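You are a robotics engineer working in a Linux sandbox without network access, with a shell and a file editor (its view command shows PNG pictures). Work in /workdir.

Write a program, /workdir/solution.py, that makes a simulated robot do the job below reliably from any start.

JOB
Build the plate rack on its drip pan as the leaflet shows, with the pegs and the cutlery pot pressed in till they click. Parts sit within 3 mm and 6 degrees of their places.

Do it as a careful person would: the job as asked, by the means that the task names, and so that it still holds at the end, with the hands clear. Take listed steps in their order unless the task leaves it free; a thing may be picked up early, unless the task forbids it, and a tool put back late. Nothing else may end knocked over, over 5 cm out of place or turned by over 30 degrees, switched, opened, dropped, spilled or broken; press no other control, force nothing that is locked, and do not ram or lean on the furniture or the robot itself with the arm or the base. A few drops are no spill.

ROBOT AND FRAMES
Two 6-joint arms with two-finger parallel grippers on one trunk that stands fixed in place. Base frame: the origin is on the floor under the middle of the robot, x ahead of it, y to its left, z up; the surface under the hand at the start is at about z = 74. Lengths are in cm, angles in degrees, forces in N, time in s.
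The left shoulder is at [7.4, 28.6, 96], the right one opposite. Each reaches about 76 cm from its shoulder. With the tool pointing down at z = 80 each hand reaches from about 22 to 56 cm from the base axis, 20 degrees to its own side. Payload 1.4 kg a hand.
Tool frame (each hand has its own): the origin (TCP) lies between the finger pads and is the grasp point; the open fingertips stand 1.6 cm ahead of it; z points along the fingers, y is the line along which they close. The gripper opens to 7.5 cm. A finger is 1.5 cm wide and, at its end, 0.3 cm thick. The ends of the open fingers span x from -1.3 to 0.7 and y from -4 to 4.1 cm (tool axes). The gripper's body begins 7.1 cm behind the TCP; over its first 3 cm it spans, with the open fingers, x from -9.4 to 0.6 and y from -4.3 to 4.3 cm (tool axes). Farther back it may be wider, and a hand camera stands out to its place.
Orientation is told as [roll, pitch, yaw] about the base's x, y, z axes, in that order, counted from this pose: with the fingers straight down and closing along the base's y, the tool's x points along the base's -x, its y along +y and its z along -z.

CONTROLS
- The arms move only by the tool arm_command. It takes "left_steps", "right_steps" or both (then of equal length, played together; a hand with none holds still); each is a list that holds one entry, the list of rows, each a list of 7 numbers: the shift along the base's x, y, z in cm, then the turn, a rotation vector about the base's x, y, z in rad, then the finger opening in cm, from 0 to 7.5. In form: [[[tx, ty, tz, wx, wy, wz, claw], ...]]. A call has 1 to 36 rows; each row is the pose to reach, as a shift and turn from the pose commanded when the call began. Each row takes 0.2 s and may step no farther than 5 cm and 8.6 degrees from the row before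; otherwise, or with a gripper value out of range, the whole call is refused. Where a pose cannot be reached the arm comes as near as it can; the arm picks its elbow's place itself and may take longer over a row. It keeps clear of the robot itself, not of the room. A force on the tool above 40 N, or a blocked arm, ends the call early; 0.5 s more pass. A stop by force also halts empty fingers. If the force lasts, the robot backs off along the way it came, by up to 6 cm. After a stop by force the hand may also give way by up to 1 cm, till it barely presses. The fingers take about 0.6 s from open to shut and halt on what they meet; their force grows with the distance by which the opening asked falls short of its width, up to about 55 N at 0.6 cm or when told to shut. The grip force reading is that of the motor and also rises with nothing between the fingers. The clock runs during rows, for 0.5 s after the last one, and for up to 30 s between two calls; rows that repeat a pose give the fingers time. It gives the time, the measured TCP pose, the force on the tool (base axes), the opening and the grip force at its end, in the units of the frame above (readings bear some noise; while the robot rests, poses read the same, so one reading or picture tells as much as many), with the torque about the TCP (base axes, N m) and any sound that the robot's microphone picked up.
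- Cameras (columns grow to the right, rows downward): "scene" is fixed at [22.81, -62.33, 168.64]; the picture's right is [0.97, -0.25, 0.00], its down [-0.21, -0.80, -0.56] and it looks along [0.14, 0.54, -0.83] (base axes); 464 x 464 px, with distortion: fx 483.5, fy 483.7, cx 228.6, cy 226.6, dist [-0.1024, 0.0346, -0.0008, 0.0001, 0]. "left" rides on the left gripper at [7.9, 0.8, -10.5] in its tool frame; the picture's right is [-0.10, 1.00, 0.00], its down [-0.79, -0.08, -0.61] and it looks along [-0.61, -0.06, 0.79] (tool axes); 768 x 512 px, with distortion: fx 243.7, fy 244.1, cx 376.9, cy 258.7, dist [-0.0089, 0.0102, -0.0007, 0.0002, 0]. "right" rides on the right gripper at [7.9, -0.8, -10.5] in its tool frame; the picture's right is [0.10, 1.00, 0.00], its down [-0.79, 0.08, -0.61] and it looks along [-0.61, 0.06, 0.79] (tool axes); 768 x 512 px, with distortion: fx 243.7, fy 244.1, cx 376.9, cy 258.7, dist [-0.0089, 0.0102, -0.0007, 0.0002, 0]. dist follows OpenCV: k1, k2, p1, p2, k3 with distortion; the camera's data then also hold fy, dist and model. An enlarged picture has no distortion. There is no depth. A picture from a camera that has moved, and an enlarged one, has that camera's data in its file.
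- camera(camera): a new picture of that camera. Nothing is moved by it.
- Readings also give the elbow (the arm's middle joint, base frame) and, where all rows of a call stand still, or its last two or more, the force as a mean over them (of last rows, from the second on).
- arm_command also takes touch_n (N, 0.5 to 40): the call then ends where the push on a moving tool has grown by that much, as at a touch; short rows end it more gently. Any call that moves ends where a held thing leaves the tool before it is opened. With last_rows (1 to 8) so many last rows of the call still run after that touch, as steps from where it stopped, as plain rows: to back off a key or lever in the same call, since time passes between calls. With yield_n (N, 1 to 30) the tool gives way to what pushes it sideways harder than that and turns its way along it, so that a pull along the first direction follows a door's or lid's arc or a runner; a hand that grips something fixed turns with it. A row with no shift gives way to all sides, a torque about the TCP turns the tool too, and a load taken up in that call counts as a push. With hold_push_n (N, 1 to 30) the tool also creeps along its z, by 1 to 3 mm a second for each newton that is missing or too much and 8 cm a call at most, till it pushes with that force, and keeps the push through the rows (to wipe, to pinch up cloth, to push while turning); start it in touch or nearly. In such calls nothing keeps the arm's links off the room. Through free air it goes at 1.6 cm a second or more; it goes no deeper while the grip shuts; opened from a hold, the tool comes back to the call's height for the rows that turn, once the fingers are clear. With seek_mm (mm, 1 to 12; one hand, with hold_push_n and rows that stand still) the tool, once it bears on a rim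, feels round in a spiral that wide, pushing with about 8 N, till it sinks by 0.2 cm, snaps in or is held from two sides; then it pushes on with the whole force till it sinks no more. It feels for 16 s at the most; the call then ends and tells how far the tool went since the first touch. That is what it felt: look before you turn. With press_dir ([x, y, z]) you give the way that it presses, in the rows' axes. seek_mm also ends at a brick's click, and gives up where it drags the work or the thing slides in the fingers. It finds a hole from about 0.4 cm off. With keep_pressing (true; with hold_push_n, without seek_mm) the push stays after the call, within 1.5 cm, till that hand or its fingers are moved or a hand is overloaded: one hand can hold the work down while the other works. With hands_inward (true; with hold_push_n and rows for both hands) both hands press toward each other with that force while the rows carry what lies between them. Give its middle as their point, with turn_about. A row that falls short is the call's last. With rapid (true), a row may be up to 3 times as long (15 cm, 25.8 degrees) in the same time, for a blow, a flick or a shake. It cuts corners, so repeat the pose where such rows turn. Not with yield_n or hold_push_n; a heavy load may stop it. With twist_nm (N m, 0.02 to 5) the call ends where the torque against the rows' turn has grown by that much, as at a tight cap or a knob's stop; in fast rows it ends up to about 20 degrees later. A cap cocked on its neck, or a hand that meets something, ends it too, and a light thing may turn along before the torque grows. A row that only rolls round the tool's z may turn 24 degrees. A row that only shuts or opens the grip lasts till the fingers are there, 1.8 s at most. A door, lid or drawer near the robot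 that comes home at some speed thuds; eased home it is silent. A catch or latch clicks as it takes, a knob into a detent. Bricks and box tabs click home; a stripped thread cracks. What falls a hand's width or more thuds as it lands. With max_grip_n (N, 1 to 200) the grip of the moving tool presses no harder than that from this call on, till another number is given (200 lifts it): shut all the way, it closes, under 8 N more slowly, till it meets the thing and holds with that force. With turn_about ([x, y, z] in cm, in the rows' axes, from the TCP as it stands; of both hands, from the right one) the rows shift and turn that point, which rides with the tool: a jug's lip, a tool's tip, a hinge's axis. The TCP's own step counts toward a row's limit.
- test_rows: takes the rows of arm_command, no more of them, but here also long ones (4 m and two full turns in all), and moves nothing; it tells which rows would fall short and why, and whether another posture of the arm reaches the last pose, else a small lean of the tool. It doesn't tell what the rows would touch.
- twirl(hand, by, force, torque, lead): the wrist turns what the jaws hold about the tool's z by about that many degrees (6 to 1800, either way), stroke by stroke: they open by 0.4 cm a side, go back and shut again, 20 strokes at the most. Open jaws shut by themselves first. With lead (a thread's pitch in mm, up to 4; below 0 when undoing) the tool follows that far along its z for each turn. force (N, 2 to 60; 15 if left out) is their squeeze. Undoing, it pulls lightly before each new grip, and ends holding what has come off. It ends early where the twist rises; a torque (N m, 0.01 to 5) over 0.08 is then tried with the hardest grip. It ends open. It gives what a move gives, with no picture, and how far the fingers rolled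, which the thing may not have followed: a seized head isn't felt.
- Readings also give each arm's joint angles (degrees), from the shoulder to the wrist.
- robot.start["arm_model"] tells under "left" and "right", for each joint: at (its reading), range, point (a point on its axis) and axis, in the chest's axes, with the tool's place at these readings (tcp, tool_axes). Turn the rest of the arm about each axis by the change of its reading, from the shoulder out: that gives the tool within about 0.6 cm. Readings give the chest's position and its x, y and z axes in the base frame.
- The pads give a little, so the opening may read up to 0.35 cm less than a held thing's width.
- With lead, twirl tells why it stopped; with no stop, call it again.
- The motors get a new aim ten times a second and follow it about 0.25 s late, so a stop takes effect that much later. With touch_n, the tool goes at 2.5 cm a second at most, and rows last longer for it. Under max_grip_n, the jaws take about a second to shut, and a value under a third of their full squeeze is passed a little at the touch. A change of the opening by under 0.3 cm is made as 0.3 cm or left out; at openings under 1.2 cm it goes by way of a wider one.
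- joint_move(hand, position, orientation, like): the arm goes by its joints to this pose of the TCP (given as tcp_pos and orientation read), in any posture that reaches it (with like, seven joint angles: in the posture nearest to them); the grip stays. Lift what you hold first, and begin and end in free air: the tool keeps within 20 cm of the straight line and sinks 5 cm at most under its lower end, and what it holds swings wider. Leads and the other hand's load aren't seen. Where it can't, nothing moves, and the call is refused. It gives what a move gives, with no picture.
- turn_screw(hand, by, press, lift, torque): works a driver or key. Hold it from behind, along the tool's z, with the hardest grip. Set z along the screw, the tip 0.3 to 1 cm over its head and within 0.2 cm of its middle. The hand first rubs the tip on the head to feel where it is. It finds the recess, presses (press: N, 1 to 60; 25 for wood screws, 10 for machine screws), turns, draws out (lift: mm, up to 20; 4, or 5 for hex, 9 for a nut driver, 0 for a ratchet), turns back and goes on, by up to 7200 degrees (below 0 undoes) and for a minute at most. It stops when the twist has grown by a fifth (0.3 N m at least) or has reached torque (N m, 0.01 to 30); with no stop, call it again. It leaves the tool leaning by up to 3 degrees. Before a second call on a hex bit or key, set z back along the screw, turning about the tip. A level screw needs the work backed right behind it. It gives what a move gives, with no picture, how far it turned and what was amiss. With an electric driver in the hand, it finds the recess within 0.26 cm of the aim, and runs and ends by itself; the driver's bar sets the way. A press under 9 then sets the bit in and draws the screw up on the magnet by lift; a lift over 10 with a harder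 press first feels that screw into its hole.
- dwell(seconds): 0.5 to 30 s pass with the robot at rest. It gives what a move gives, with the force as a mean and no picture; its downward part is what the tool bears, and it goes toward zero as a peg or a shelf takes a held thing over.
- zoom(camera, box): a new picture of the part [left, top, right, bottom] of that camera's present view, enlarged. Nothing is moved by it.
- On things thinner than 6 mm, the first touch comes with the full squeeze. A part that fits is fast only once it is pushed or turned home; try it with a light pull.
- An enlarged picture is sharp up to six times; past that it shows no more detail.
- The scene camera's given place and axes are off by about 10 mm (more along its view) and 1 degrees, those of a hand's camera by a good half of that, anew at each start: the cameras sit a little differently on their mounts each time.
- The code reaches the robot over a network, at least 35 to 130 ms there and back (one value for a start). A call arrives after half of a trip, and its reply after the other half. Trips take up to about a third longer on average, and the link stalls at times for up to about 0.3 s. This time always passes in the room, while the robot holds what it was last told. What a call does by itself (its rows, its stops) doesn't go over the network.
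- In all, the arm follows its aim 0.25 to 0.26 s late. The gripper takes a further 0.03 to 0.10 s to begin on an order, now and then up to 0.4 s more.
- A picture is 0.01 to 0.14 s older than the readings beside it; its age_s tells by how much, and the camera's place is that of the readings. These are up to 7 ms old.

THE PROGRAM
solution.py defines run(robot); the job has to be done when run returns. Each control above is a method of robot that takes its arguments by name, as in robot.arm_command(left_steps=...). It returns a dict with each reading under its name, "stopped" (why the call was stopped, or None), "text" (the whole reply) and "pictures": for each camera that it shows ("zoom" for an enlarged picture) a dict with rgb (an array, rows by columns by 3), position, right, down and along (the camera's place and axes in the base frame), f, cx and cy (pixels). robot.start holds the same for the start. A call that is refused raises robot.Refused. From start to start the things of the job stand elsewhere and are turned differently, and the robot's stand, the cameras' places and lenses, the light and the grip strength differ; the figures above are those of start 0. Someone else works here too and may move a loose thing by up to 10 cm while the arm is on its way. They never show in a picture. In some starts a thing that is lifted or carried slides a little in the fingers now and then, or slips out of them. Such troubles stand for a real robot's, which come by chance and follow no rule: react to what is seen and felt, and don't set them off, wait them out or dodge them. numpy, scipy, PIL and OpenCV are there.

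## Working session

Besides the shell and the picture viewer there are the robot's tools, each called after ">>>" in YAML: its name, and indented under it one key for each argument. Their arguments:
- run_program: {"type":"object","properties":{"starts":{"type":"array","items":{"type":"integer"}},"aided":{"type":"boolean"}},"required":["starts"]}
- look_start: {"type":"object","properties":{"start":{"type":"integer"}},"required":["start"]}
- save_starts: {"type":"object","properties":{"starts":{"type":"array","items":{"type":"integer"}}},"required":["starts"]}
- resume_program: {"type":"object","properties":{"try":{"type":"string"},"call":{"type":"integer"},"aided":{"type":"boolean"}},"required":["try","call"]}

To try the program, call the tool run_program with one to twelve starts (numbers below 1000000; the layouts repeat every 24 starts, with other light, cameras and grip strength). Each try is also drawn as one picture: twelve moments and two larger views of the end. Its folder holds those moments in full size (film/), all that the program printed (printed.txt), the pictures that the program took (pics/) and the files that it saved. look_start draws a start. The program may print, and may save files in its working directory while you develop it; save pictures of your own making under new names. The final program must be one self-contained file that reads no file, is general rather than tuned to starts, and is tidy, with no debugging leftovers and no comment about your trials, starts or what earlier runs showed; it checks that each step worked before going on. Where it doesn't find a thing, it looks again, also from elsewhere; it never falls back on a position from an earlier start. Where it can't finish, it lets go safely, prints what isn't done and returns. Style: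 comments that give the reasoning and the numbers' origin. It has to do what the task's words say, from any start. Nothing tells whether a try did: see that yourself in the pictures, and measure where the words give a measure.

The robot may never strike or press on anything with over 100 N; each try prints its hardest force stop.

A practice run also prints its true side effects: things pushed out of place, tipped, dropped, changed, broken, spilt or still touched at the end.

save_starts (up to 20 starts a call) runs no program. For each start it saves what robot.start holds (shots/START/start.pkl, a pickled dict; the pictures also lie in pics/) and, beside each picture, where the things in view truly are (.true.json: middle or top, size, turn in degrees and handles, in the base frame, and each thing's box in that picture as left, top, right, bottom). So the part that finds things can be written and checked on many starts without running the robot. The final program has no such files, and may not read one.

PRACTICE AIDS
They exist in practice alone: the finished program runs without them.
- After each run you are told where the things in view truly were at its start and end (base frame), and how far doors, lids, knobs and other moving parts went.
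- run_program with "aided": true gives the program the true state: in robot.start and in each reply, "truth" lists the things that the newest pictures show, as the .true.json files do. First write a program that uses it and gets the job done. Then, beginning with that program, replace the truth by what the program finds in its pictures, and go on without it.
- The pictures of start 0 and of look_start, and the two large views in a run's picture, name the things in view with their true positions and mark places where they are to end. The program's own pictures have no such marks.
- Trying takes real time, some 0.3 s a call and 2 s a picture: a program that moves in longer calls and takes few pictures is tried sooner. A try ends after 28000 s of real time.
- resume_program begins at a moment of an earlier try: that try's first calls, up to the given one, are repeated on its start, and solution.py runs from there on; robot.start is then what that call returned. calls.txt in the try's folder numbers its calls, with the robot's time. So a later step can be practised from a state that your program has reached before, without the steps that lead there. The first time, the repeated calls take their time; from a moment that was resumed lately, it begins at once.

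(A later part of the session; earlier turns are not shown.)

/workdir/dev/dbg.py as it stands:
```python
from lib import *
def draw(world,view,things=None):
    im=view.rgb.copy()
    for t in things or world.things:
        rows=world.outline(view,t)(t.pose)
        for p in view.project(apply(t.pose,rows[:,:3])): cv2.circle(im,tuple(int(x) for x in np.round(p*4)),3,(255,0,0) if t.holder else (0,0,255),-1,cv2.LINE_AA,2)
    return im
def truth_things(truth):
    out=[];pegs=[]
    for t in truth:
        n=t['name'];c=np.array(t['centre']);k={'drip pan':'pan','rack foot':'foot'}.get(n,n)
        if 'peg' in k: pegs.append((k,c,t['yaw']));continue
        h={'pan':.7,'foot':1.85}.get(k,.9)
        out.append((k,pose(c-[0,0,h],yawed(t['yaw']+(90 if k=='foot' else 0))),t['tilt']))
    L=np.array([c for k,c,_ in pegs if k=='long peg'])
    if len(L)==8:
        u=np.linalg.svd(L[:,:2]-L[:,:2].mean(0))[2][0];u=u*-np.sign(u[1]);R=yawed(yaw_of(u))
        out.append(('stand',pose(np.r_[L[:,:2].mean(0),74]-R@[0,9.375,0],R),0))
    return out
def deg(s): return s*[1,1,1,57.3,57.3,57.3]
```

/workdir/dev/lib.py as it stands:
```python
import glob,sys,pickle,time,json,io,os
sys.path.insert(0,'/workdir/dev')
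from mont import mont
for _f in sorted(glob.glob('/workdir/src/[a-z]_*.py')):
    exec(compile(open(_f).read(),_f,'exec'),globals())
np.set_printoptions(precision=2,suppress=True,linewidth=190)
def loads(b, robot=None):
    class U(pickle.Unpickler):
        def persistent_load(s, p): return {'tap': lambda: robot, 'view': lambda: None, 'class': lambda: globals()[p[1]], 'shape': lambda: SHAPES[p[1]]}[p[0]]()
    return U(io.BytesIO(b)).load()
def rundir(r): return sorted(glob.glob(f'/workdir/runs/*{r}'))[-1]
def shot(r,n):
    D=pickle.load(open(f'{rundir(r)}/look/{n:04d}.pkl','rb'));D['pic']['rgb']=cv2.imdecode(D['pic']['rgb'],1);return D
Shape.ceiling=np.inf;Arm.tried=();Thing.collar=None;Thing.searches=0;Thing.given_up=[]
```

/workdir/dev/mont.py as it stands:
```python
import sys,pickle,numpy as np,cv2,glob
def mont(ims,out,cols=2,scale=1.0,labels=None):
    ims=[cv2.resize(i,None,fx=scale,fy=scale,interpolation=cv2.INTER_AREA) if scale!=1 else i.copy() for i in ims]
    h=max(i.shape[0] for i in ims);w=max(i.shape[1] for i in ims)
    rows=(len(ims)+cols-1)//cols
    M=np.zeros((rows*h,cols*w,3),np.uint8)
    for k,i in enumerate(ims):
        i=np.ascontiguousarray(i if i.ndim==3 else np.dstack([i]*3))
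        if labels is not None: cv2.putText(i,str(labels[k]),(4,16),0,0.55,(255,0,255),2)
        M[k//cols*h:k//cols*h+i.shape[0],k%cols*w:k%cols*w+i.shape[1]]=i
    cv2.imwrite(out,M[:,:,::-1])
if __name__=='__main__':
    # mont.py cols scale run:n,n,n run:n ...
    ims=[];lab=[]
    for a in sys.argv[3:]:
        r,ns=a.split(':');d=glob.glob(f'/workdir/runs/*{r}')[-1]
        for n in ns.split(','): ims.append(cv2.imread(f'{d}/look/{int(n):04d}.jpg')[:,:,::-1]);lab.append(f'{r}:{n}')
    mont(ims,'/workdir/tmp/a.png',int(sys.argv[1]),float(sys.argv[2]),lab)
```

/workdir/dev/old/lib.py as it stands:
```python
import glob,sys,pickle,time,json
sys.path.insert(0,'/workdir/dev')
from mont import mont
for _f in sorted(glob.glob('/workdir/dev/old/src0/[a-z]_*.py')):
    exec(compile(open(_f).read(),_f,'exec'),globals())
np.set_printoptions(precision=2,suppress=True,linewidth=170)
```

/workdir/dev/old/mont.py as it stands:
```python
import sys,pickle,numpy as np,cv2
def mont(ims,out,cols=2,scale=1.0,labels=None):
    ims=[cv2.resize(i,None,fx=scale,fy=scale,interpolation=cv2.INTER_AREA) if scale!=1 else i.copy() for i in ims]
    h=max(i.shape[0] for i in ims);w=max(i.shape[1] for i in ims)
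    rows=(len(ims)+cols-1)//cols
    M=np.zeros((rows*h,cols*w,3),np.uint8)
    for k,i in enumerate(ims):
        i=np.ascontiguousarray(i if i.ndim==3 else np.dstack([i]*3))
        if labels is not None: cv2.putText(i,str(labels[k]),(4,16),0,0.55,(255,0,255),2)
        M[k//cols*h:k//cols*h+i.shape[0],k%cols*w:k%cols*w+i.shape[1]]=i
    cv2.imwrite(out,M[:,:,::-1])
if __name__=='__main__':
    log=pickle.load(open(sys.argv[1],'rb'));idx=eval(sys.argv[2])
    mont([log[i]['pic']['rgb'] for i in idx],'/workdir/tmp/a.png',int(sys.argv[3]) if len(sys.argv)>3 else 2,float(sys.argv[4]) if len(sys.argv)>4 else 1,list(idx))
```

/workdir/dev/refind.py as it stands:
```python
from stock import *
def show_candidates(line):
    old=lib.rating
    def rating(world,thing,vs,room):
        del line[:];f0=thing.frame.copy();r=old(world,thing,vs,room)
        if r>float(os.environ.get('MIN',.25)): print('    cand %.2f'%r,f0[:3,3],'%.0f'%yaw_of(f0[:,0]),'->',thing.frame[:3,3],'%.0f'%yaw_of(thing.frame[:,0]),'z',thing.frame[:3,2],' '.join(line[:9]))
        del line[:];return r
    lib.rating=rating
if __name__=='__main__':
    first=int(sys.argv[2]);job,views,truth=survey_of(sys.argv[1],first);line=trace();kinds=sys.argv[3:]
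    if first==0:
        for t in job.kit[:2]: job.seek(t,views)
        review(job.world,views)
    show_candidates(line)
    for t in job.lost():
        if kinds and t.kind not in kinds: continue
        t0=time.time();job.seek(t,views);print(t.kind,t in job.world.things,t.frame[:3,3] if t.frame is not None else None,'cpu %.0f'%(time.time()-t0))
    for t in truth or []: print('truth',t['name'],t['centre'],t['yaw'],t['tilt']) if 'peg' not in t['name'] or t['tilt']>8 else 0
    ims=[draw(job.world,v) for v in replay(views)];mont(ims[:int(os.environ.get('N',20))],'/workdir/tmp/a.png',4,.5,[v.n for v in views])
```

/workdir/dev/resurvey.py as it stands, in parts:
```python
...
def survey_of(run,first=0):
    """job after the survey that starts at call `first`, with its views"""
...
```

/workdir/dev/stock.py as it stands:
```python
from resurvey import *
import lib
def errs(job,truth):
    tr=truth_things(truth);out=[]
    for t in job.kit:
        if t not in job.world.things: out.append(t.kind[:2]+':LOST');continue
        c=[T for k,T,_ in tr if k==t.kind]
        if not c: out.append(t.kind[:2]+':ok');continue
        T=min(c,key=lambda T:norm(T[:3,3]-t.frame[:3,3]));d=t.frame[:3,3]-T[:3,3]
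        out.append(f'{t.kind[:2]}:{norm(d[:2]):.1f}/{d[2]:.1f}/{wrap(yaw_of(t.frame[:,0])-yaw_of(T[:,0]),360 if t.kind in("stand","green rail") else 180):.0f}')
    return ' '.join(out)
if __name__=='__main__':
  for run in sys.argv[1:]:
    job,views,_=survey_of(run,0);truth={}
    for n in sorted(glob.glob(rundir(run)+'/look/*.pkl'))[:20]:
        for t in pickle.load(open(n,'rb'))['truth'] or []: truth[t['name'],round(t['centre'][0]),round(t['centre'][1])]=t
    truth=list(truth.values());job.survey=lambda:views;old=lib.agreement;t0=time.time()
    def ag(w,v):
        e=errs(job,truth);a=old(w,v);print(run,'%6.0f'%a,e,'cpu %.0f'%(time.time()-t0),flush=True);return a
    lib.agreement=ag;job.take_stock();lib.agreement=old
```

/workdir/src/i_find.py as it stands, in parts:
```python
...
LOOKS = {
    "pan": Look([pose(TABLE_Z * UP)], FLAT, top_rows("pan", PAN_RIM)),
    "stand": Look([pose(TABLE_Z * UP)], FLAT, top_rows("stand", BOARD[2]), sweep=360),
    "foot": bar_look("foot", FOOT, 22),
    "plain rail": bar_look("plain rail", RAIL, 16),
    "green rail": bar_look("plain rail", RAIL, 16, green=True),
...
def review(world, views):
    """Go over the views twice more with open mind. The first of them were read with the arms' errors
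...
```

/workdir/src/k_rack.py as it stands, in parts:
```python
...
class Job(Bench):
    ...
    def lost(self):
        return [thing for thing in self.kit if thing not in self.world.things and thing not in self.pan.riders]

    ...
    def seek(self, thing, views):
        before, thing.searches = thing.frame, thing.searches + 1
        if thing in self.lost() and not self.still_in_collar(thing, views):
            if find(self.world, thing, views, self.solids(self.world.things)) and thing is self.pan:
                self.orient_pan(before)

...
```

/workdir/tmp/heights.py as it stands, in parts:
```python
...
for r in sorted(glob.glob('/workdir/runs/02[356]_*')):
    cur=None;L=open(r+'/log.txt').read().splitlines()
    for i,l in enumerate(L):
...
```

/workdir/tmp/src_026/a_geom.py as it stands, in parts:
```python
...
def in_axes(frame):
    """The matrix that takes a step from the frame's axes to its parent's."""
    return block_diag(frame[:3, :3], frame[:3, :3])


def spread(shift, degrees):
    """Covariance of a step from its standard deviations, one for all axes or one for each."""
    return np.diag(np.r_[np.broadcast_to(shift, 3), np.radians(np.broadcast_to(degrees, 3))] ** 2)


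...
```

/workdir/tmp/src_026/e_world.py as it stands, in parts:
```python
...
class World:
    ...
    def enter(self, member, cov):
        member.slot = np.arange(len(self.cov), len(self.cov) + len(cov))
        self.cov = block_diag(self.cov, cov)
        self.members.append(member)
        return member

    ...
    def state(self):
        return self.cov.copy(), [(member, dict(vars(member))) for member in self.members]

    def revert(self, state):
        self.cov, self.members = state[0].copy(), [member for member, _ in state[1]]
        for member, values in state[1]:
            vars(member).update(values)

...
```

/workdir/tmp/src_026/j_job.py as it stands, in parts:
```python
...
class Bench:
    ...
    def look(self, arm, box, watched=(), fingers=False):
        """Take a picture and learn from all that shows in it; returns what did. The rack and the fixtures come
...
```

```bash
cd /workdir/dev; export OMP_NUM_THREADS=1 OPENBLAS_NUM_THREADS=1; for n in 132 171 210; do MIN=.35 python refind.py 026_start110 $n "plain rail" | cut -c1-200 | tail -22; done; cat resurvey.py
```

```text
    cand 0.36 [ 46.16 -16.98  75.4 ] 3 -> [ 45.27 -15.51  75.44] 1 z [-0.02  0.98 -0.21] 167r+45/45:1.80 161r+47/47:0.42 163r-18/18:0.27 155r+51/51:0.16
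    cand 0.69 [34.51 34.53 75.4 ] 174 -> [34.31 34.72 76.2 ] 175 z [0.08 1.   0.  ] 140l+71/71:0.78 144l+68/68:0.48 150l+71/71:0.19 142l+76/76:0.04 155r+71/71:0.21 157r+74/74:0.07 153r+81/81:0.04 146l
    cand 0.64 [34.52 35.01 75.4 ] 174 -> [34.33 34.8  75.96] 176 z [ 0.08  1.   -0.01] 150l+82/82:0.62 144l+57/57:0.22 142l-63/63:0.43 155r+61/61:0.86 157r+67/67:0.49 153r+74/74:0.36 146l+69/69:0.45 1
    cand 0.63 [25.99 35.41 76.  ] 174 -> [25.72 35.43 76.25] 175 z [0.08 1.   0.  ] 144l+62/62:0.34 150l+64/64:0.12 155r+72/72:0.28 157r+65/65:0.09 159r+56/56:0.04 153r+68/68:0.04 142l+71/71:0.05 140l
plain rail True [34.31 34.72 76.2 ] cpu 10
    cand 0.37 [ 44.66 -15.21  75.4 ] 177 -> [ 44.18 -16.92  75.6 ] -177 z [ 0.04 -0.99 -0.14] 192r+51/51:1.82 194r-27/27:1.02 200r+52/52:0.35 198r-27/27:0.68
    cand 0.70 [33.02 34.5  75.4 ] 174 -> [33.99 34.62 76.06] 175 z [ 0.08  1.   -0.01] 190l+70/70:1.12 182l-75/75:0.59 184l+79/79:0.40 194r+62/62:0.74 196r+86/86:0.41 180l+67/67:0.29 176l+68/68:0.33 1
plain rail True [33.99 34.62 76.06] cpu 9
    cand 0.36 [33.2  36.28 75.4 ] 174 -> [33.64 36.46 75.4 ] 175 z [-0.08 -1.   -0.02] 224l+73/73:0.53 222l+52/52:0.22 230l+62/62:0.34 218l-55/25:0.75
    cand 0.59 [32.52 34.51 75.4 ] 174 -> [32.49 34.63 75.96] 176 z [ 0.08  0.98 -0.16] 230l+70/70:0.41 222l+65/65:0.26 224l+64/64:0.33 218l+46/46:0.32 234r+57/57:0.45 236r+54/54:0.43 238r+80/80:0.42 2
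plain rail True [32.49 34.63 75.96] cpu 10
from dbg import *
def survey_of(run,first=0):
    """job after the survey that starts at call `first`, with its views"""
    ns=[int(f[-8:-4]) for f in sorted(glob.glob(rundir(run)+'/look/*.pkl'))];ns=[n for n in ns if n>first]
    later=[int(os.path.basename(f)[:4]) for f in sorted(glob.glob(rundir(run)+'/snap/*.pkl'))];end=min([n for n in later if n>first]+[9999])
    Ds=[shot(run,n) for n in ns if n<=end];job=loads(Ds[-1]['post']);views=[]
    for n,D in zip(ns,Ds):
        a=[a for a in loads(D['post']).arms if a.side==D['side']][0];arm=[x for x in job.arms if x.side==D['side']][0]
        v=View(D['pic'],a.eye);v.arm,v.q,v.n=arm,a.q,n;v.cover_gripper(a.mount,a.width,.2);views.append(v)
    return job,views,Ds[-1]['truth']
def trace():
    see=World.see;line=[]
    def see2(self,thing,view,astray=None,riders=(),firm=False):
        ok=see(self,thing,view,astray,riders,firm);f=thing.last_fit
        if f: line.append(f'{getattr(view,"n","")}{view.arm.side[0]}{"+" if ok else "-"}{f.support*100:.0f}/{f.marks*100:.0f}:{norm(f.step[:3]):.2f}')
        return ok
    World.see=see2;return line
if __name__=='__main__':
    job,views,truth=survey_of(sys.argv[1],int(sys.argv[2]) if len(sys.argv)>2 else 0);line=trace();old=rating
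    def rating(world,thing,vs):
        del line[:];r=old(world,thing,vs)
        if r>.25: print('    cand %.2f'%r,thing.frame[:3,3],'%.0f'%yaw_of(thing.frame[:,0]),' '.join(line))
        del line[:];return r
    import lib;lib.rating=rating
    for t in job.lost():
        ok=find(job.world,t,views);print(t.kind,ok,t.frame[:3,3],' '.join(line));del line[:]
    for k,T,_ in truth_things(truth): print('truth',k,T[:3,3],round(yaw_of(T[:,0])))
    for a in job.arms: print(a.side,'off',np.degrees(a.errors[OFFSETS]),'sag',np.degrees(a.errors[SAG]),'base',deg(a.errors[BASE]),'mount',deg(a.errors[MOUNT]))
    ims=[draw(job.world,v) for v in replay(views)];mont(ims[:int(os.environ.get('N',20))],'/workdir/tmp/a.png',4,.5,[v.n for v in views])
```

```bash
cd /workdir/dev; export OMP_NUM_THREADS=1 OPENBLAS_NUM_THREADS=1; cat > second.py <<'E'
from stock import *
import lib
def go(run,first,kinds):
    job,views,truth=survey_of(run,first);old=lib.rating;rows=[]
    if first==0:
        for t in job.kit[:2]: job.seek(t,views)
        review(job.world,views)
    def rating(world,thing,vs,room):
        r=old(world,thing,vs,room)
        if .3<r:
            st=world.state();f=thing.frame.copy();world.revert(base[0]);thing.frame=f;look=LOOKS[thing.kind]
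            world.enter(thing,(in_axes(f)@look.cov@in_axes(f).T)/4+spread((.25,.25,0),0))
            r2=old(world,thing,vs,room);rows.append((r,r2,f[:3,3].copy(),thing.frame[:3,3].copy(),thing.frame[:3,2].copy()));world.revert(st)
        return r
    lib.rating=rating
    for t in job.lost():
        if t.kind not in kinds: continue
        base=[job.world.state()];del rows[:];t0=time.time();job.seek(t,views);print(run,first,t.kind,t in job.world.things,t.frame[:3,3] if t.frame is not None else None,'cpu %.0f'%(time.time()-t0))
        for r in sorted(rows,key=lambda r:-r[1])[:int(os.environ.get('N',7))]: print('    %.2f %.2f'%r[:2],*r[2:])
    for t in truth or []: print('truth',t['name'],t['centre'],t['yaw'],t['tilt']) if 'peg' in t['name'] and t['tilt']>8 else 0
    lib.rating=old
if __name__=='__main__':
    for a in sys.argv[2:]:
        run,n=a.split(':');go(run,int(n),sys.argv[1].split(','))
E
python second.py pot 026_start101:626 026_start101:661 026_start101:701 026_start101:736; cd ..; grep -H -B25 "find pot\|find long\|find short" runs/02[3-6]*/log.txt | grep "survey$\|find \(pot\|long\|short\)" | grep -v "t0 survey" | awk '/survey/{s=$0;next}{ if(s!="") print s " :: " $0; s=""}' | sed 's/runs\///g; s/\/log.txt//g' | cut -c1-170
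```

```text
026_start101 626 pot True [26.74 -9.18 76.49] cpu 16
    0.58 0.60 [26.74 -9.18 76.49] [26.78 -9.05 76.49] [ 0.   -0.92  0.39]
    0.45 0.60 [26.88 -9.07 76.45] [26.82 -9.03 76.49] [ 0.   -0.92  0.39]
    0.35 0.56 [26.97 -8.18 75.8 ] [26.84 -8.86 76.49] [ 0.   -0.92  0.39]
    0.37 0.53 [26.93 -8.2  75.77] [26.82 -8.85 76.48] [ 0.   -0.92  0.39]
    0.44 0.48 [ 26.39 -13.38  81.75] [ 26.39 -13.19  81.77] [ 0.11 -0.33 -0.94]
    0.45 0.47 [ 26.4  -13.2   81.72] [ 26.42 -13.11  81.75] [ 0.11 -0.33 -0.94]
    0.38 0.46 [ 26.48 -14.46  81.32] [ 26.46 -13.88  81.33] [ 0.1  -0.32 -0.94]
026_start101 661 pot True [26.7  -8.92 76.56] cpu 14
    0.48 0.58 [26.7  -8.92 76.56] [26.73 -8.96 76.54] [ 0.01 -0.92  0.38]
    0.40 0.44 [ 26.9  -12.27  77.82] [ 26.74 -12.4   78.34] [ 0.13 -0.94 -0.32]
    0.36 0.43 [ 26.58 -14.1   81.01] [ 26.3  -13.67  81.03] [ 0.25 -0.45 -0.86]
    0.40 0.38 [ 27.02 -11.89  77.27] [ 27.19 -12.33  76.98] [ 0.03 -0.99 -0.12]
    0.37 0.37 [ 27.33 -11.81  76.74] [ 27.21 -12.34  76.91] [ 0.1  -0.99 -0.12]
    0.35 0.35 [ 26.44 -12.04  77.81] [ 26.46 -12.25  78.08] [ 0.7  -0.71 -0.04]
    0.34 0.34 [ 27.9  -16.66  76.06] [ 27.88 -16.62  76.65] [-0.14  0.99 -0.07]
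026_start101 701 pot True [26.83 -9.04 76.48] cpu 13
    0.58 0.58 [26.83 -9.04 76.48] [26.77 -9.   76.52] [ 0.01 -0.92  0.39]
    0.56 0.58 [26.93 -9.04 76.48] [26.8  -8.99 76.52] [ 0.01 -0.92  0.39]
    0.33 0.37 [ 27.64 -11.46  78.8 ] [ 27.06 -11.24  78.12] [-0.31 -0.83 -0.45]
    0.33 0.37 [ 25.82 -12.03  79.68] [ 25.86 -12.19  79.91] [ 0.75 -0.25 -0.61]
    0.30 0.37 [ 25.71 -12.05  80.4 ] [ 25.83 -11.92  79.64] [ 0.41 -0.31 -0.86]
    0.34 0.36 [ 27.93 -13.61  76.21] [ 27.93 -13.52  76.03] [ 0.04 -0.97 -0.24]
    0.36 0.36 [ 26.64 -11.07  77.36] [ 26.53 -10.97  77.44] [ 0.16 -0.98 -0.11]
026_start101 736 pot True [26.87 -9.18 76.5 ] cpu 30
    0.51 0.60 [26.87 -9.18 76.5 ] [26.79 -9.04 76.48] [ 0.   -0.92  0.39]
    0.34 0.57 [26.77 -9.09 76.33] [26.79 -9.03 76.5 ] [ 0.   -0.92  0.39]
    0.37 0.41 [ 26.46 -12.27  78.49] [ 26.49 -12.42  78.61] [ 0.1  -0.95 -0.3 ]
    0.36 0.41 [ 26.32 -13.94  81.54] [ 26.5  -13.17  80.91] [ 0.09 -0.75 -0.66]
    0.36 0.41 [ 26.58 -16.29  80.99] [ 26.55 -16.22  80.85] [ 0.13  0.54 -0.83]
    0.37 0.40 [ 26.21 -13.32  81.8 ] [ 26.13 -13.17  81.63] [ 0.21 -0.28 -0.94]
    0.38 0.39 [ 26.26 -13.8   81.89] [ 26.08 -13.71  81.88] [ 0.2  -0.05 -0.98]
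023_start33-[201] t293 survey :: 023_start33:  find long peg True [67.2 17.5 75.6]z[0.3  0.95 0.08] yaw 71 cpu 5
023_start50-[798] t1029 survey :: 023_start50:  find pot False [ 30.4 -22.   76.2]z[0. 0. 1.]  cpu 1
023_start50-[835] t1083 survey :: 023_start50:  find pot False [ 30.4 -22.   76.2]z[0. 0. 1.]  cpu 1
023_start50-[870] t1133 survey :: 023_start50:  find pot False [ 30.4 -22.   76.2]z[ 0.   -0.03  1.  ]  cpu 1
023_start50-[905] t1183 survey :: 023_start50:  find pot False [ 30.4 -22.   76.2]z[0. 0. 1.]  cpu 1
023_start50-[941] t1233 survey :: 023_start50:  find pot False [ 30.4 -22.   76.2]z[0. 0. 1.]  cpu 1
023_start50-[976] t1282 survey :: 023_start50:  find pot False [ 30.4 -22.   76.2]z[-0.   -0.03  1.  ]  cpu 1
023_start50-[1011] t1331 survey :: 023_start50:  find pot False [ 30.4 -22.   76.2]z[0. 0. 1.]  cpu 1
023_start50-[1047] t1382 survey :: 023_start50:  find pot False [ 30.4 -22.   76.2]z[0. 0. 1.]  cpu 1
023_start50-[1082] t1432 survey :: 023_start50:  find pot False [ 30.4 -22.   76.2]z[ 0.   -0.03  1.  ]  cpu 1
023_start50-[1117] t1481 survey :: 023_start50:  find pot False [ 30.4 -22.   76.2]z[0. 0. 1.]  cpu 1
023_start50-[1153] t1532 survey :: 023_start50:  find pot False [ 30.4 -22.   76.2]z[0. 0. 1.]  cpu 1
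023_start50-[1188] t1582 survey :: 023_start50:  find pot False [ 30.3 -22.   76.2]z[ 0.01 -0.02  1.  ]  cpu 1
023_start50-[1223] t1630 survey :: 023_start50:  find pot False [ 30.3 -22.   76.2]z[0. 0. 1.]  cpu 1
023_start50-[1259] t1680 survey :: 023_start50:  find pot False [ 30.3 -22.   76.2]z[0. 0. 1.]  cpu 1
023_start50-[1294] t1729 survey :: 023_start50:  find pot False [ 30.3 -22.   76.1]z[-0.01 -0.05  1.  ]  cpu 1
023_start50-[1329] t1777 survey :: 023_start50:  find pot False [ 30.3 -22.   76.2]z[0. 0. 1.]  cpu 1
023_start50-[1365] t1826 survey :: 023_start50:  find pot False [ 30.3 -22.   76.2]z[0. 0. 1.]  cpu 1
023_start50-[1400] t1875 survey :: 023_start50:  find pot False [ 30.3 -22.   76.2]z[ 0.   -0.04  1.  ]  cpu 1
024_start72-[441] t704 survey :: 024_start72:  find long peg True [ 44.5 -30.   75.5]z[-0.38  0.91  0.16] yaw 113 cpu 10
024_start72-[484] t822 survey :: 024_start72:  find long peg True [ 44.2 -30.2  75.5]z[-0.29  0.94  0.16] yaw 106 cpu 11
024_start72-[525] t942 survey :: 024_start72:  find long peg True [ 44.2 -30.2  75.6]z[-0.29  0.95  0.15] yaw 113 cpu 12
024_start72-[566] t1054 survey :: 024_start72:  find long peg True [ 44.5 -30.2  75.4]z[-0.29  0.94  0.17] yaw 109 cpu 11
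024_start72-[607] t1160 survey :: 024_start72:  find long peg True [ 44.5 -30.1  75.5]z[-0.29  0.94  0.17] yaw 115 cpu 11
024_start72-[647] t1253 survey :: 024_start72:  find long peg True [ 44.6 -30.1  75.5]z[-0.29  0.94  0.17] yaw 109 cpu 10
024_start73-[616] t991 survey :: 024_start73:  find pot True [31.6 -6.2 77.6]z[-0.01 -1.   -0.01] yaw 106 cpu 5
024_start74-[660] t1068 survey :: 024_start74:  find pot True [26.1  9.  76.8]z[-1.   -0.04 -0.01] yaw 1 cpu 1
024_start76-[435] t611 survey :: 024_start76:  find long peg True [49.2 -5.7 75.4]z[0.04 0.98 0.2 ] yaw 86 cpu 7
024_start76-[702] t1031 survey :: 024_start76:  find long peg True [ 50.5 -14.8  74.7]z[-0.65  0.76 -0.  ] yaw -54 cpu 9
024_start76-[735] t1083 survey :: 024_start76:  find long peg True [44.1 -7.6 75.6]z[ 0.65 -0.76 -0.  ] yaw 127 cpu 8
024_start78-[502] t733 survey :: 024_start78:  find long peg True [ 59.  -17.9  75.3]z[-0.37  0.91  0.16] yaw 113 cpu 10
024_start78-[547] t827 survey :: 024_start78:  find long peg True [56.1 -9.3 76.3]z[ 0.38 -0.92 -0.11] yaw 114 cpu 11
024_start79-[751] t1229 survey :: 024_start79:  find long peg False [ 64.4 -24.5  76.1]z[-0.  0.  1.]  cpu 7
024_start79-[863] t1423 survey :: 024_start79:  find long peg True [ 50.8 -29.1  75.6]z[ 0.94  0.26 -0.21] yaw -163 cpu 6
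024_start79-[911] t1519 survey :: 024_start79:  find long peg True [ 51.1 -28.   74.8]z[ 0.96  0.26 -0.07] yaw -174 cpu 6
024_start79-[945] t1578 survey :: 024_start79:  find long peg False [ 64.3 -24.6  76.1]z[ 0.01 -0.01  1.  ]  cpu 8
024_start79-[978] t1643 survey :: 024_start79:  find long peg True [65.3 25.7 74.3]z[-1.    0.01  0.01] yaw -180 cpu 7
024_start79-[1021] t1740 survey :: 024_start79:  find long peg True [ 59.7 -26.   74.9]z[-0.97 -0.25  0.  ] yaw -131 cpu 10
024_start79-[1054] t1799 survey :: 024_start79:  find long peg False [ 64.2 -24.6  76.1]z[0. 0. 1.]  cpu 7
024_start79-[1087] t1869 survey :: 024_start79:  find long peg True [ 59.5 -25.9  75.1]z[-0.96 -0.26  0.05] yaw -166 cpu 6
024_start80-[288] t412 survey :: 024_start80:  find long peg True [ 57.6 -32.3  74.9]z[-0.14 -0.99 -0.04] yaw 74 cpu 6
024_start81-[627] t1032 survey :: 024_start81:  find pot True [ 44.2 -23.8  77.7]z[ 0.21 -0.98 -0.01] yaw 101 cpu 4
024_start82-[440] t539 survey :: 024_start82:  find long peg True [ 47.5 -24.4  75.7]z[-0.08  0.85  0.52] yaw 94 cpu 6
024_start82-[825] t1097 survey :: 024_start82:  find pot True [ 34.6 -38.8  77.7]z[-0.42 -0.91  0.01] yaw -109 cpu 2
024_start83-[843] t1475 survey :: 024_start83:  find pot True [ 39.2 -10.4  77.6]z[-0.96  0.28  0.  ] yaw 171 cpu 3
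026_start100-[562] t827 survey :: 026_start100:  find pot True [26.2  9.3 76.9]z[ 0.04 -1.   -0.01] yaw 100 cpu 3
026_start101-[626] t967 survey :: 026_start101:  find pot False [ 24.7 -25.2  76.2]z[0. 0. 1.]  cpu 7
026_start101-[661] t1021 survey :: 026_start101:  find pot False [ 24.6 -25.2  76.2]z[0. 0. 1.]  cpu 8
026_start101-[701] t1087 survey :: 026_start101:  find pot False [ 24.6 -25.2  76.2]z[-0.    0.01  1.  ]  cpu 6
026_start101-[736] t1146 survey :: 026_start101:  find pot False [ 24.6 -25.2  76.2]z[0. 0. 1.]  cpu 6
026_start107-[670] t889 survey :: 026_start107:  find pot True [ 44.  -30.1  77.7]z[-0.93  0.36 -0.01] yaw -39 cpu 5
026_start110-[473] t697 survey :: 026_start110:  find long peg True [ 59. -20.  75.]z[-0.57 -0.81 -0.15] yaw 57 cpu 11
026_start110-[678] t1040 survey :: 026_start110:  find long peg False [ 52.3 -34.5  76.1]z[0.01 0.01 1.  ]  cpu 11
```

```bash
cd /workdir/dev; export OMP_NUM_THREADS=1 OPENBLAS_NUM_THREADS=1; (N=4 python second.py "long peg" 024_start72:441 024_start76:435 024_start76:702 024_start78:502 024_start78:547 024_start79:751 024_start79:863 024_start79:978 024_start80:288 024_start82:440 026_start110:473 026_start110:678 > ../tmp/o1.txt 2>&1 & N=4 python second.py pot 023_start50:798 024_start73:616 024_start74:660 024_start81:627 024_start82:825 024_start83:843 026_start100:562 026_start107:670 026_start110:0 026_start104:0 025_start13:0 > ../tmp/o2.txt 2>&1; wait); cat ../tmp/o1.txt ../tmp/o2.txt
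```

```text
024_start72 441 long peg True [ 44.27 -29.78  75.45] cpu 15
    0.44 0.48 [ 44.27 -29.78  75.45] [ 44.37 -29.87  75.46] [-0.38  0.91  0.15]
    0.36 0.37 [50.63 20.33 74.19] [50.67 20.3  74.13] [-1.    0.02 -0.01]
    0.34 0.34 [50.18 20.37 74.79] [50.17 20.33 74.81] [-0.99  0.03 -0.11]
    0.36 0.33 [35.55 20.53 74.19] [35.12 20.55 74.18] [ 1.   -0.02 -0.02]
truth long peg [42.3, -25.4, 76.3] -11.0 80
024_start76 435 long peg True [49.43 -5.59 75.26] cpu 14
    0.50 0.49 [49.43 -5.59 75.26] [49.32 -5.74 75.34] [0.02 0.97 0.23]
    0.44 0.45 [49.19 -5.7  75.46] [49.22 -5.82 75.39] [0.03 0.97 0.24]
    0.44 0.42 [49.55  3.35 77.58] [49.53  3.33 77.61] [-0.01 -0.96 -0.28]
    0.36 0.39 [49.52  3.14 77.73] [49.47  3.32 77.86] [-0.06 -0.98 -0.21]
truth long peg [49.3, -0.9, 76.5] -38.0 77
024_start76 702 long peg True [44.45  6.58 76.24] cpu 13
    0.39 0.40 [ 49.41 -14.07  75.35] [ 49.18 -14.09  75.36] [-0.64  0.76 -0.09]
    0.33 0.38 [43.85 14.79 75.55] [43.98 14.91 75.53] [-0.09  1.   -0.01]
    0.31 0.36 [43.46 14.86 76.29] [43.62 14.78 76.22] [-0.07  1.   -0.03]
    0.36 0.35 [44.29 -7.77 75.76] [44.39 -7.7  75.8 ] [ 0.64 -0.77 -0.02]
truth long peg [47.3, -11.0, 75.5] 41.0 90
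024_start78 502 long peg True [ 59.09 -18.03  75.27] cpu 13
    0.40 0.42 [ 59.09 -18.03  75.27] [ 58.99 -18.    75.4 ] [-0.34  0.93  0.12]
    0.33 0.00 [45.48 14.26 75.84] [45.48 14.26 75.84] [-0.12 -0.99 -0.01]
truth long peg [58.1, -13.7, 75.8] 20.0 86
024_start78 547 long peg True [45.64 -1.79 75.88] cpu 18
    0.36 0.40 [46.92 11.22 76.47] [47.23 11.08 76.15] [-0.13 -0.99 -0.01]
    0.40 0.40 [45.64 -1.79 75.88] [45.71 -1.84 75.95] [ 0.16  0.99 -0.03]
    0.37 0.39 [46.64  6.57 76.14] [46.82  6.4  76.01] [-0.1  -0.99 -0.05]
    0.34 0.37 [47.42 12.93 76.25] [47.58 13.01 76.17] [-0.12 -0.99 -0.01]
truth long peg [58.5, -13.6, 75.8] 22.0 86
024_start79 751 long peg True [ 63.72 -24.93  75.45] cpu 12
    0.35 0.40 [ 50.7  -29.05  75.83] [ 51.24 -28.9   75.68] [ 0.95  0.25 -0.19]
    0.36 0.40 [ 59.19 -26.73  75.04] [ 59.7  -26.72  74.9 ] [-0.97 -0.23  0.05]
    0.36 0.40 [ 50.68 -29.02  75.74] [ 50.88 -28.99  75.76] [ 0.96  0.26 -0.13]
    0.35 0.38 [ 58.78 -26.91  75.48] [ 59.15 -26.85  75.32] [-0.97 -0.25  0.03]
truth long peg [54.7, -28.0, 75.5] -75.0 90
024_start79 863 long peg True [ 51.02 -29.07  75.47] cpu 13
    0.41 0.44 [ 50.89 -28.97  75.4 ] [ 51.05 -29.07  75.45] [ 0.93  0.2  -0.31]
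    0.40 0.42 [ 51.15 -29.03  75.62] [ 51.21 -29.01  75.61] [ 0.96  0.25 -0.11]
    0.44 0.42 [ 51.02 -29.07  75.47] [ 51.17 -29.05  75.48] [ 0.96  0.27 -0.09]
    0.37 0.37 [ 59.35 -26.53  75.18] [ 59.86 -26.43  74.89] [-0.96 -0.28  0.04]
truth long peg [54.7, -28.0, 75.5] -75.0 90
024_start79 978 long peg True [ 50.64 -28.28  75.89] cpu 15
    0.42 0.43 [ 50.22 -28.38  75.9 ] [ 50.72 -28.28  75.79] [ 0.95  0.28 -0.13]
    0.44 0.43 [ 50.64 -28.28  75.89] [ 50.83 -28.26  75.76] [ 0.96  0.27 -0.1 ]
    0.44 0.42 [ 59.44 -26.05  75.39] [ 59.58 -26.01  75.16] [-0.97 -0.26 -0.04]
    0.43 0.39 [ 63.12 -24.87  76.2 ] [ 63.3  -24.9   76.08] [-0.97 -0.26 -0.02]
truth long peg [54.5, -27.2, 75.5] -75.0 90
024_start80 288 long peg True [ 58.2  -32.53  74.87] cpu 14
    0.40 0.45 [ 57.68 -32.32  74.63] [ 57.94 -32.51  74.73] [-0.25 -0.97  0.01]
    0.44 0.44 [ 55.6  -41.28  75.36] [ 55.56 -41.24  75.4 ] [ 0.19  0.98 -0.08]
    0.37 0.43 [ 55.91 -41.39  74.25] [ 56.02 -41.68  74.28] [0.02 0.99 0.13]
    0.47 0.39 [ 55.42 -41.18  75.71] [ 55.17 -40.81  75.74] [ 0.28  0.96 -0.01]
truth long peg [56.5, -37.0, 75.2] 11.0 95
024_start82 440 long peg True [ 47.51 -24.38  75.84] cpu 13
    0.42 0.52 [ 47.5  -24.22  75.93] [ 47.53 -24.41  75.79] [-0.08  0.85  0.52]
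    0.50 0.51 [ 47.51 -24.38  75.84] [ 47.56 -24.45  75.71] [-0.08  0.85  0.52]
    0.30 0.40 [ 46.64 -16.77  80.79] [ 46.72 -16.52  80.66] [ 0.07 -0.85 -0.52]
    0.39 0.39 [ 46.95 -16.57  80.48] [ 46.84 -16.36  80.69] [ 0.04 -0.88 -0.47]
truth long peg [48.0, -20.3, 78.1] -65.0 59
026_start110 473 long peg True [ 59.3  -19.71  74.01] cpu 12
    0.46 0.47 [ 52.52 -27.69  76.14] [ 52.45 -27.8   76.2 ] [ 0.63  0.77 -0.1 ]
    0.41 0.00 [ 59.3  -19.71  74.01] [ 59.59 -19.77  74.13] [-0.61 -0.79 -0.02]
026_start110 678 long peg True [22.47 37.82 76.15] cpu 13
    0.43 0.45 [22.47 37.82 76.15] [22.44 37.81 76.26] [ 1.   -0.07 -0.06]
    0.34 0.25 [32.94 37.1  77.52] [32.97 37.23 77.54] [-0.95 -0.02 -0.32]
023_start50 798 pot False [ 30.41 -22.01  76.16] cpu 3
truth short peg [39.4, -8.9, 75.4] 175.0 90
024_start74 660 pot True [26.09  9.   76.76] cpu 14
    0.47 0.47 [26.09  9.   76.76] [26.1   9.04 76.79] [-1.   -0.04 -0.  ]
    0.30 0.43 [21.66 10.09 79.22] [21.92  9.85 78.48] [-0.02 -0.66 -0.75]
    0.33 0.40 [21.88  6.85 78.42] [21.86  6.38 77.98] [-0.02  0.88 -0.48]
    0.40 0.36 [25.99  9.61 76.31] [26.09  9.38 76.62] [-0.99 -0.04  0.11]
truth long peg [54.9, -13.7, 75.5] -20.0 90
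024_start82 825 pot True [ 34.53 -38.78  77.65] cpu 18
    0.57 0.58 [ 34.65 -38.78  77.72] [ 34.63 -38.79  77.68] [-0.42 -0.91  0.01]
    0.57 0.57 [ 34.53 -38.78  77.65] [ 34.59 -38.78  77.71] [-0.42 -0.91  0.  ]
    0.38 0.56 [ 34.61 -39.03  77.08] [ 34.64 -38.86  77.6 ] [-0.42 -0.91  0.01]
    0.38 0.40 [ 29.86 -42.74  83.65] [ 29.92 -42.4   84.29] [ 0.29 -0.28 -0.92]
024_start83 843 pot True [ 39.26 -10.29  77.63] cpu 47
    0.56 0.60 [ 39.26 -10.29  77.63] [ 39.22 -10.28  77.65] [-0.96  0.27  0.  ]
    0.44 0.50 [ 36.76 -10.84  79.6 ] [ 36.83 -10.66  79.41] [ 0.13  0.36 -0.92]
    0.46 0.48 [ 32.7  -10.42  80.44] [ 32.7  -10.41  80.74] [ 0.73  0.22 -0.64]
    0.43 0.47 [ 34.15 -11.34  81.88] [ 34.28 -10.74  81.53] [ 0.34  0.37 -0.87]
026_start100 562 pot True [26.17  9.26 76.88] cpu 17
    0.57 0.57 [26.17  9.26 76.88] [26.17  9.34 76.86] [ 0.04 -1.   -0.01]
    0.32 0.37 [26.58  4.23 80.4 ] [26.5   4.09 80.28] [ 0.01 -0.06 -1.  ]
    0.37 0.37 [26.31  5.81 78.59] [26.37  5.75 78.87] [ 0.02 -0.77 -0.64]
    0.31 0.35 [26.14  4.44 81.4 ] [26.16  4.62 80.73] [ 0.1  -0.13 -0.99]
026_start107 670 pot True [ 44.14 -30.35  77.65] cpu 18
    0.59 0.66 [ 44.14 -30.35  77.65] [ 43.96 -30.09  77.66] [-0.93  0.36 -0.01]
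    0.55 0.66 [ 44.22 -30.36  77.65] [ 43.98 -30.09  77.66] [-0.93  0.36 -0.01]
    0.51 0.65 [ 44.18 -30.19  77.69] [ 43.98 -30.06  77.66] [-0.93  0.36 -0.01]
    0.34 0.35 [ 43.12 -29.01  76.97] [ 42.93 -29.47  76.85] [-0.29 -0.91 -0.28]
026_start110 0 pot True [ 58.43 -45.04  76.81] cpu 18
    0.45 0.48 [ 58.48 -45.13  76.77] [ 58.3  -45.02  76.72] [ 0.55 -0.84  0.  ]
    0.37 0.48 [ 59.12 -45.24  76.31] [ 58.59 -45.01  76.73] [ 0.55 -0.83 -0.  ]
    0.46 0.48 [ 58.43 -45.04  76.81] [ 58.23 -44.96  76.81] [ 0.55 -0.83 -0.  ]
    0.46 0.48 [ 58.24 -45.33  76.71] [ 58.15 -45.14  76.72] [ 0.55 -0.84  0.  ]
026_start104 0 pot True [ 34.59 -29.09  77.46] cpu 31
    0.51 0.53 [ 34.59 -29.09  77.46] [ 34.44 -29.    77.44] [ 1.   -0.01 -0.01]
    0.51 0.50 [ 34.55 -28.82  77.34] [ 34.44 -28.89  77.43] [ 1.   -0.01 -0.01]
    0.35 0.44 [ 35.4  -28.55  75.55] [ 35.01 -28.73  76.83] [ 1.   -0.    0.01]
    0.36 0.42 [ 39.89 -29.04  80.67] [ 40.05 -28.93  80.09] [ 0.13 -0.08 -0.99]
025_start13 0 pot True [39.31 -9.39 77.68] cpu 21
    0.58 0.59 [39.2  -9.59 77.69] [39.18 -9.56 77.72] [-0.9   0.43  0.  ]
    0.59 0.59 [39.31 -9.39 77.68] [39.23 -9.48 77.72] [-0.9   0.43  0.  ]
    0.36 0.44 [35.99 -8.41 80.86] [36.16 -8.54 80.43] [ 0.1  -0.27 -0.96]
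    0.34 0.43 [36.25 -7.81 80.74] [36.69 -7.77 79.54] [ 0.05 -0.5  -0.86]
```

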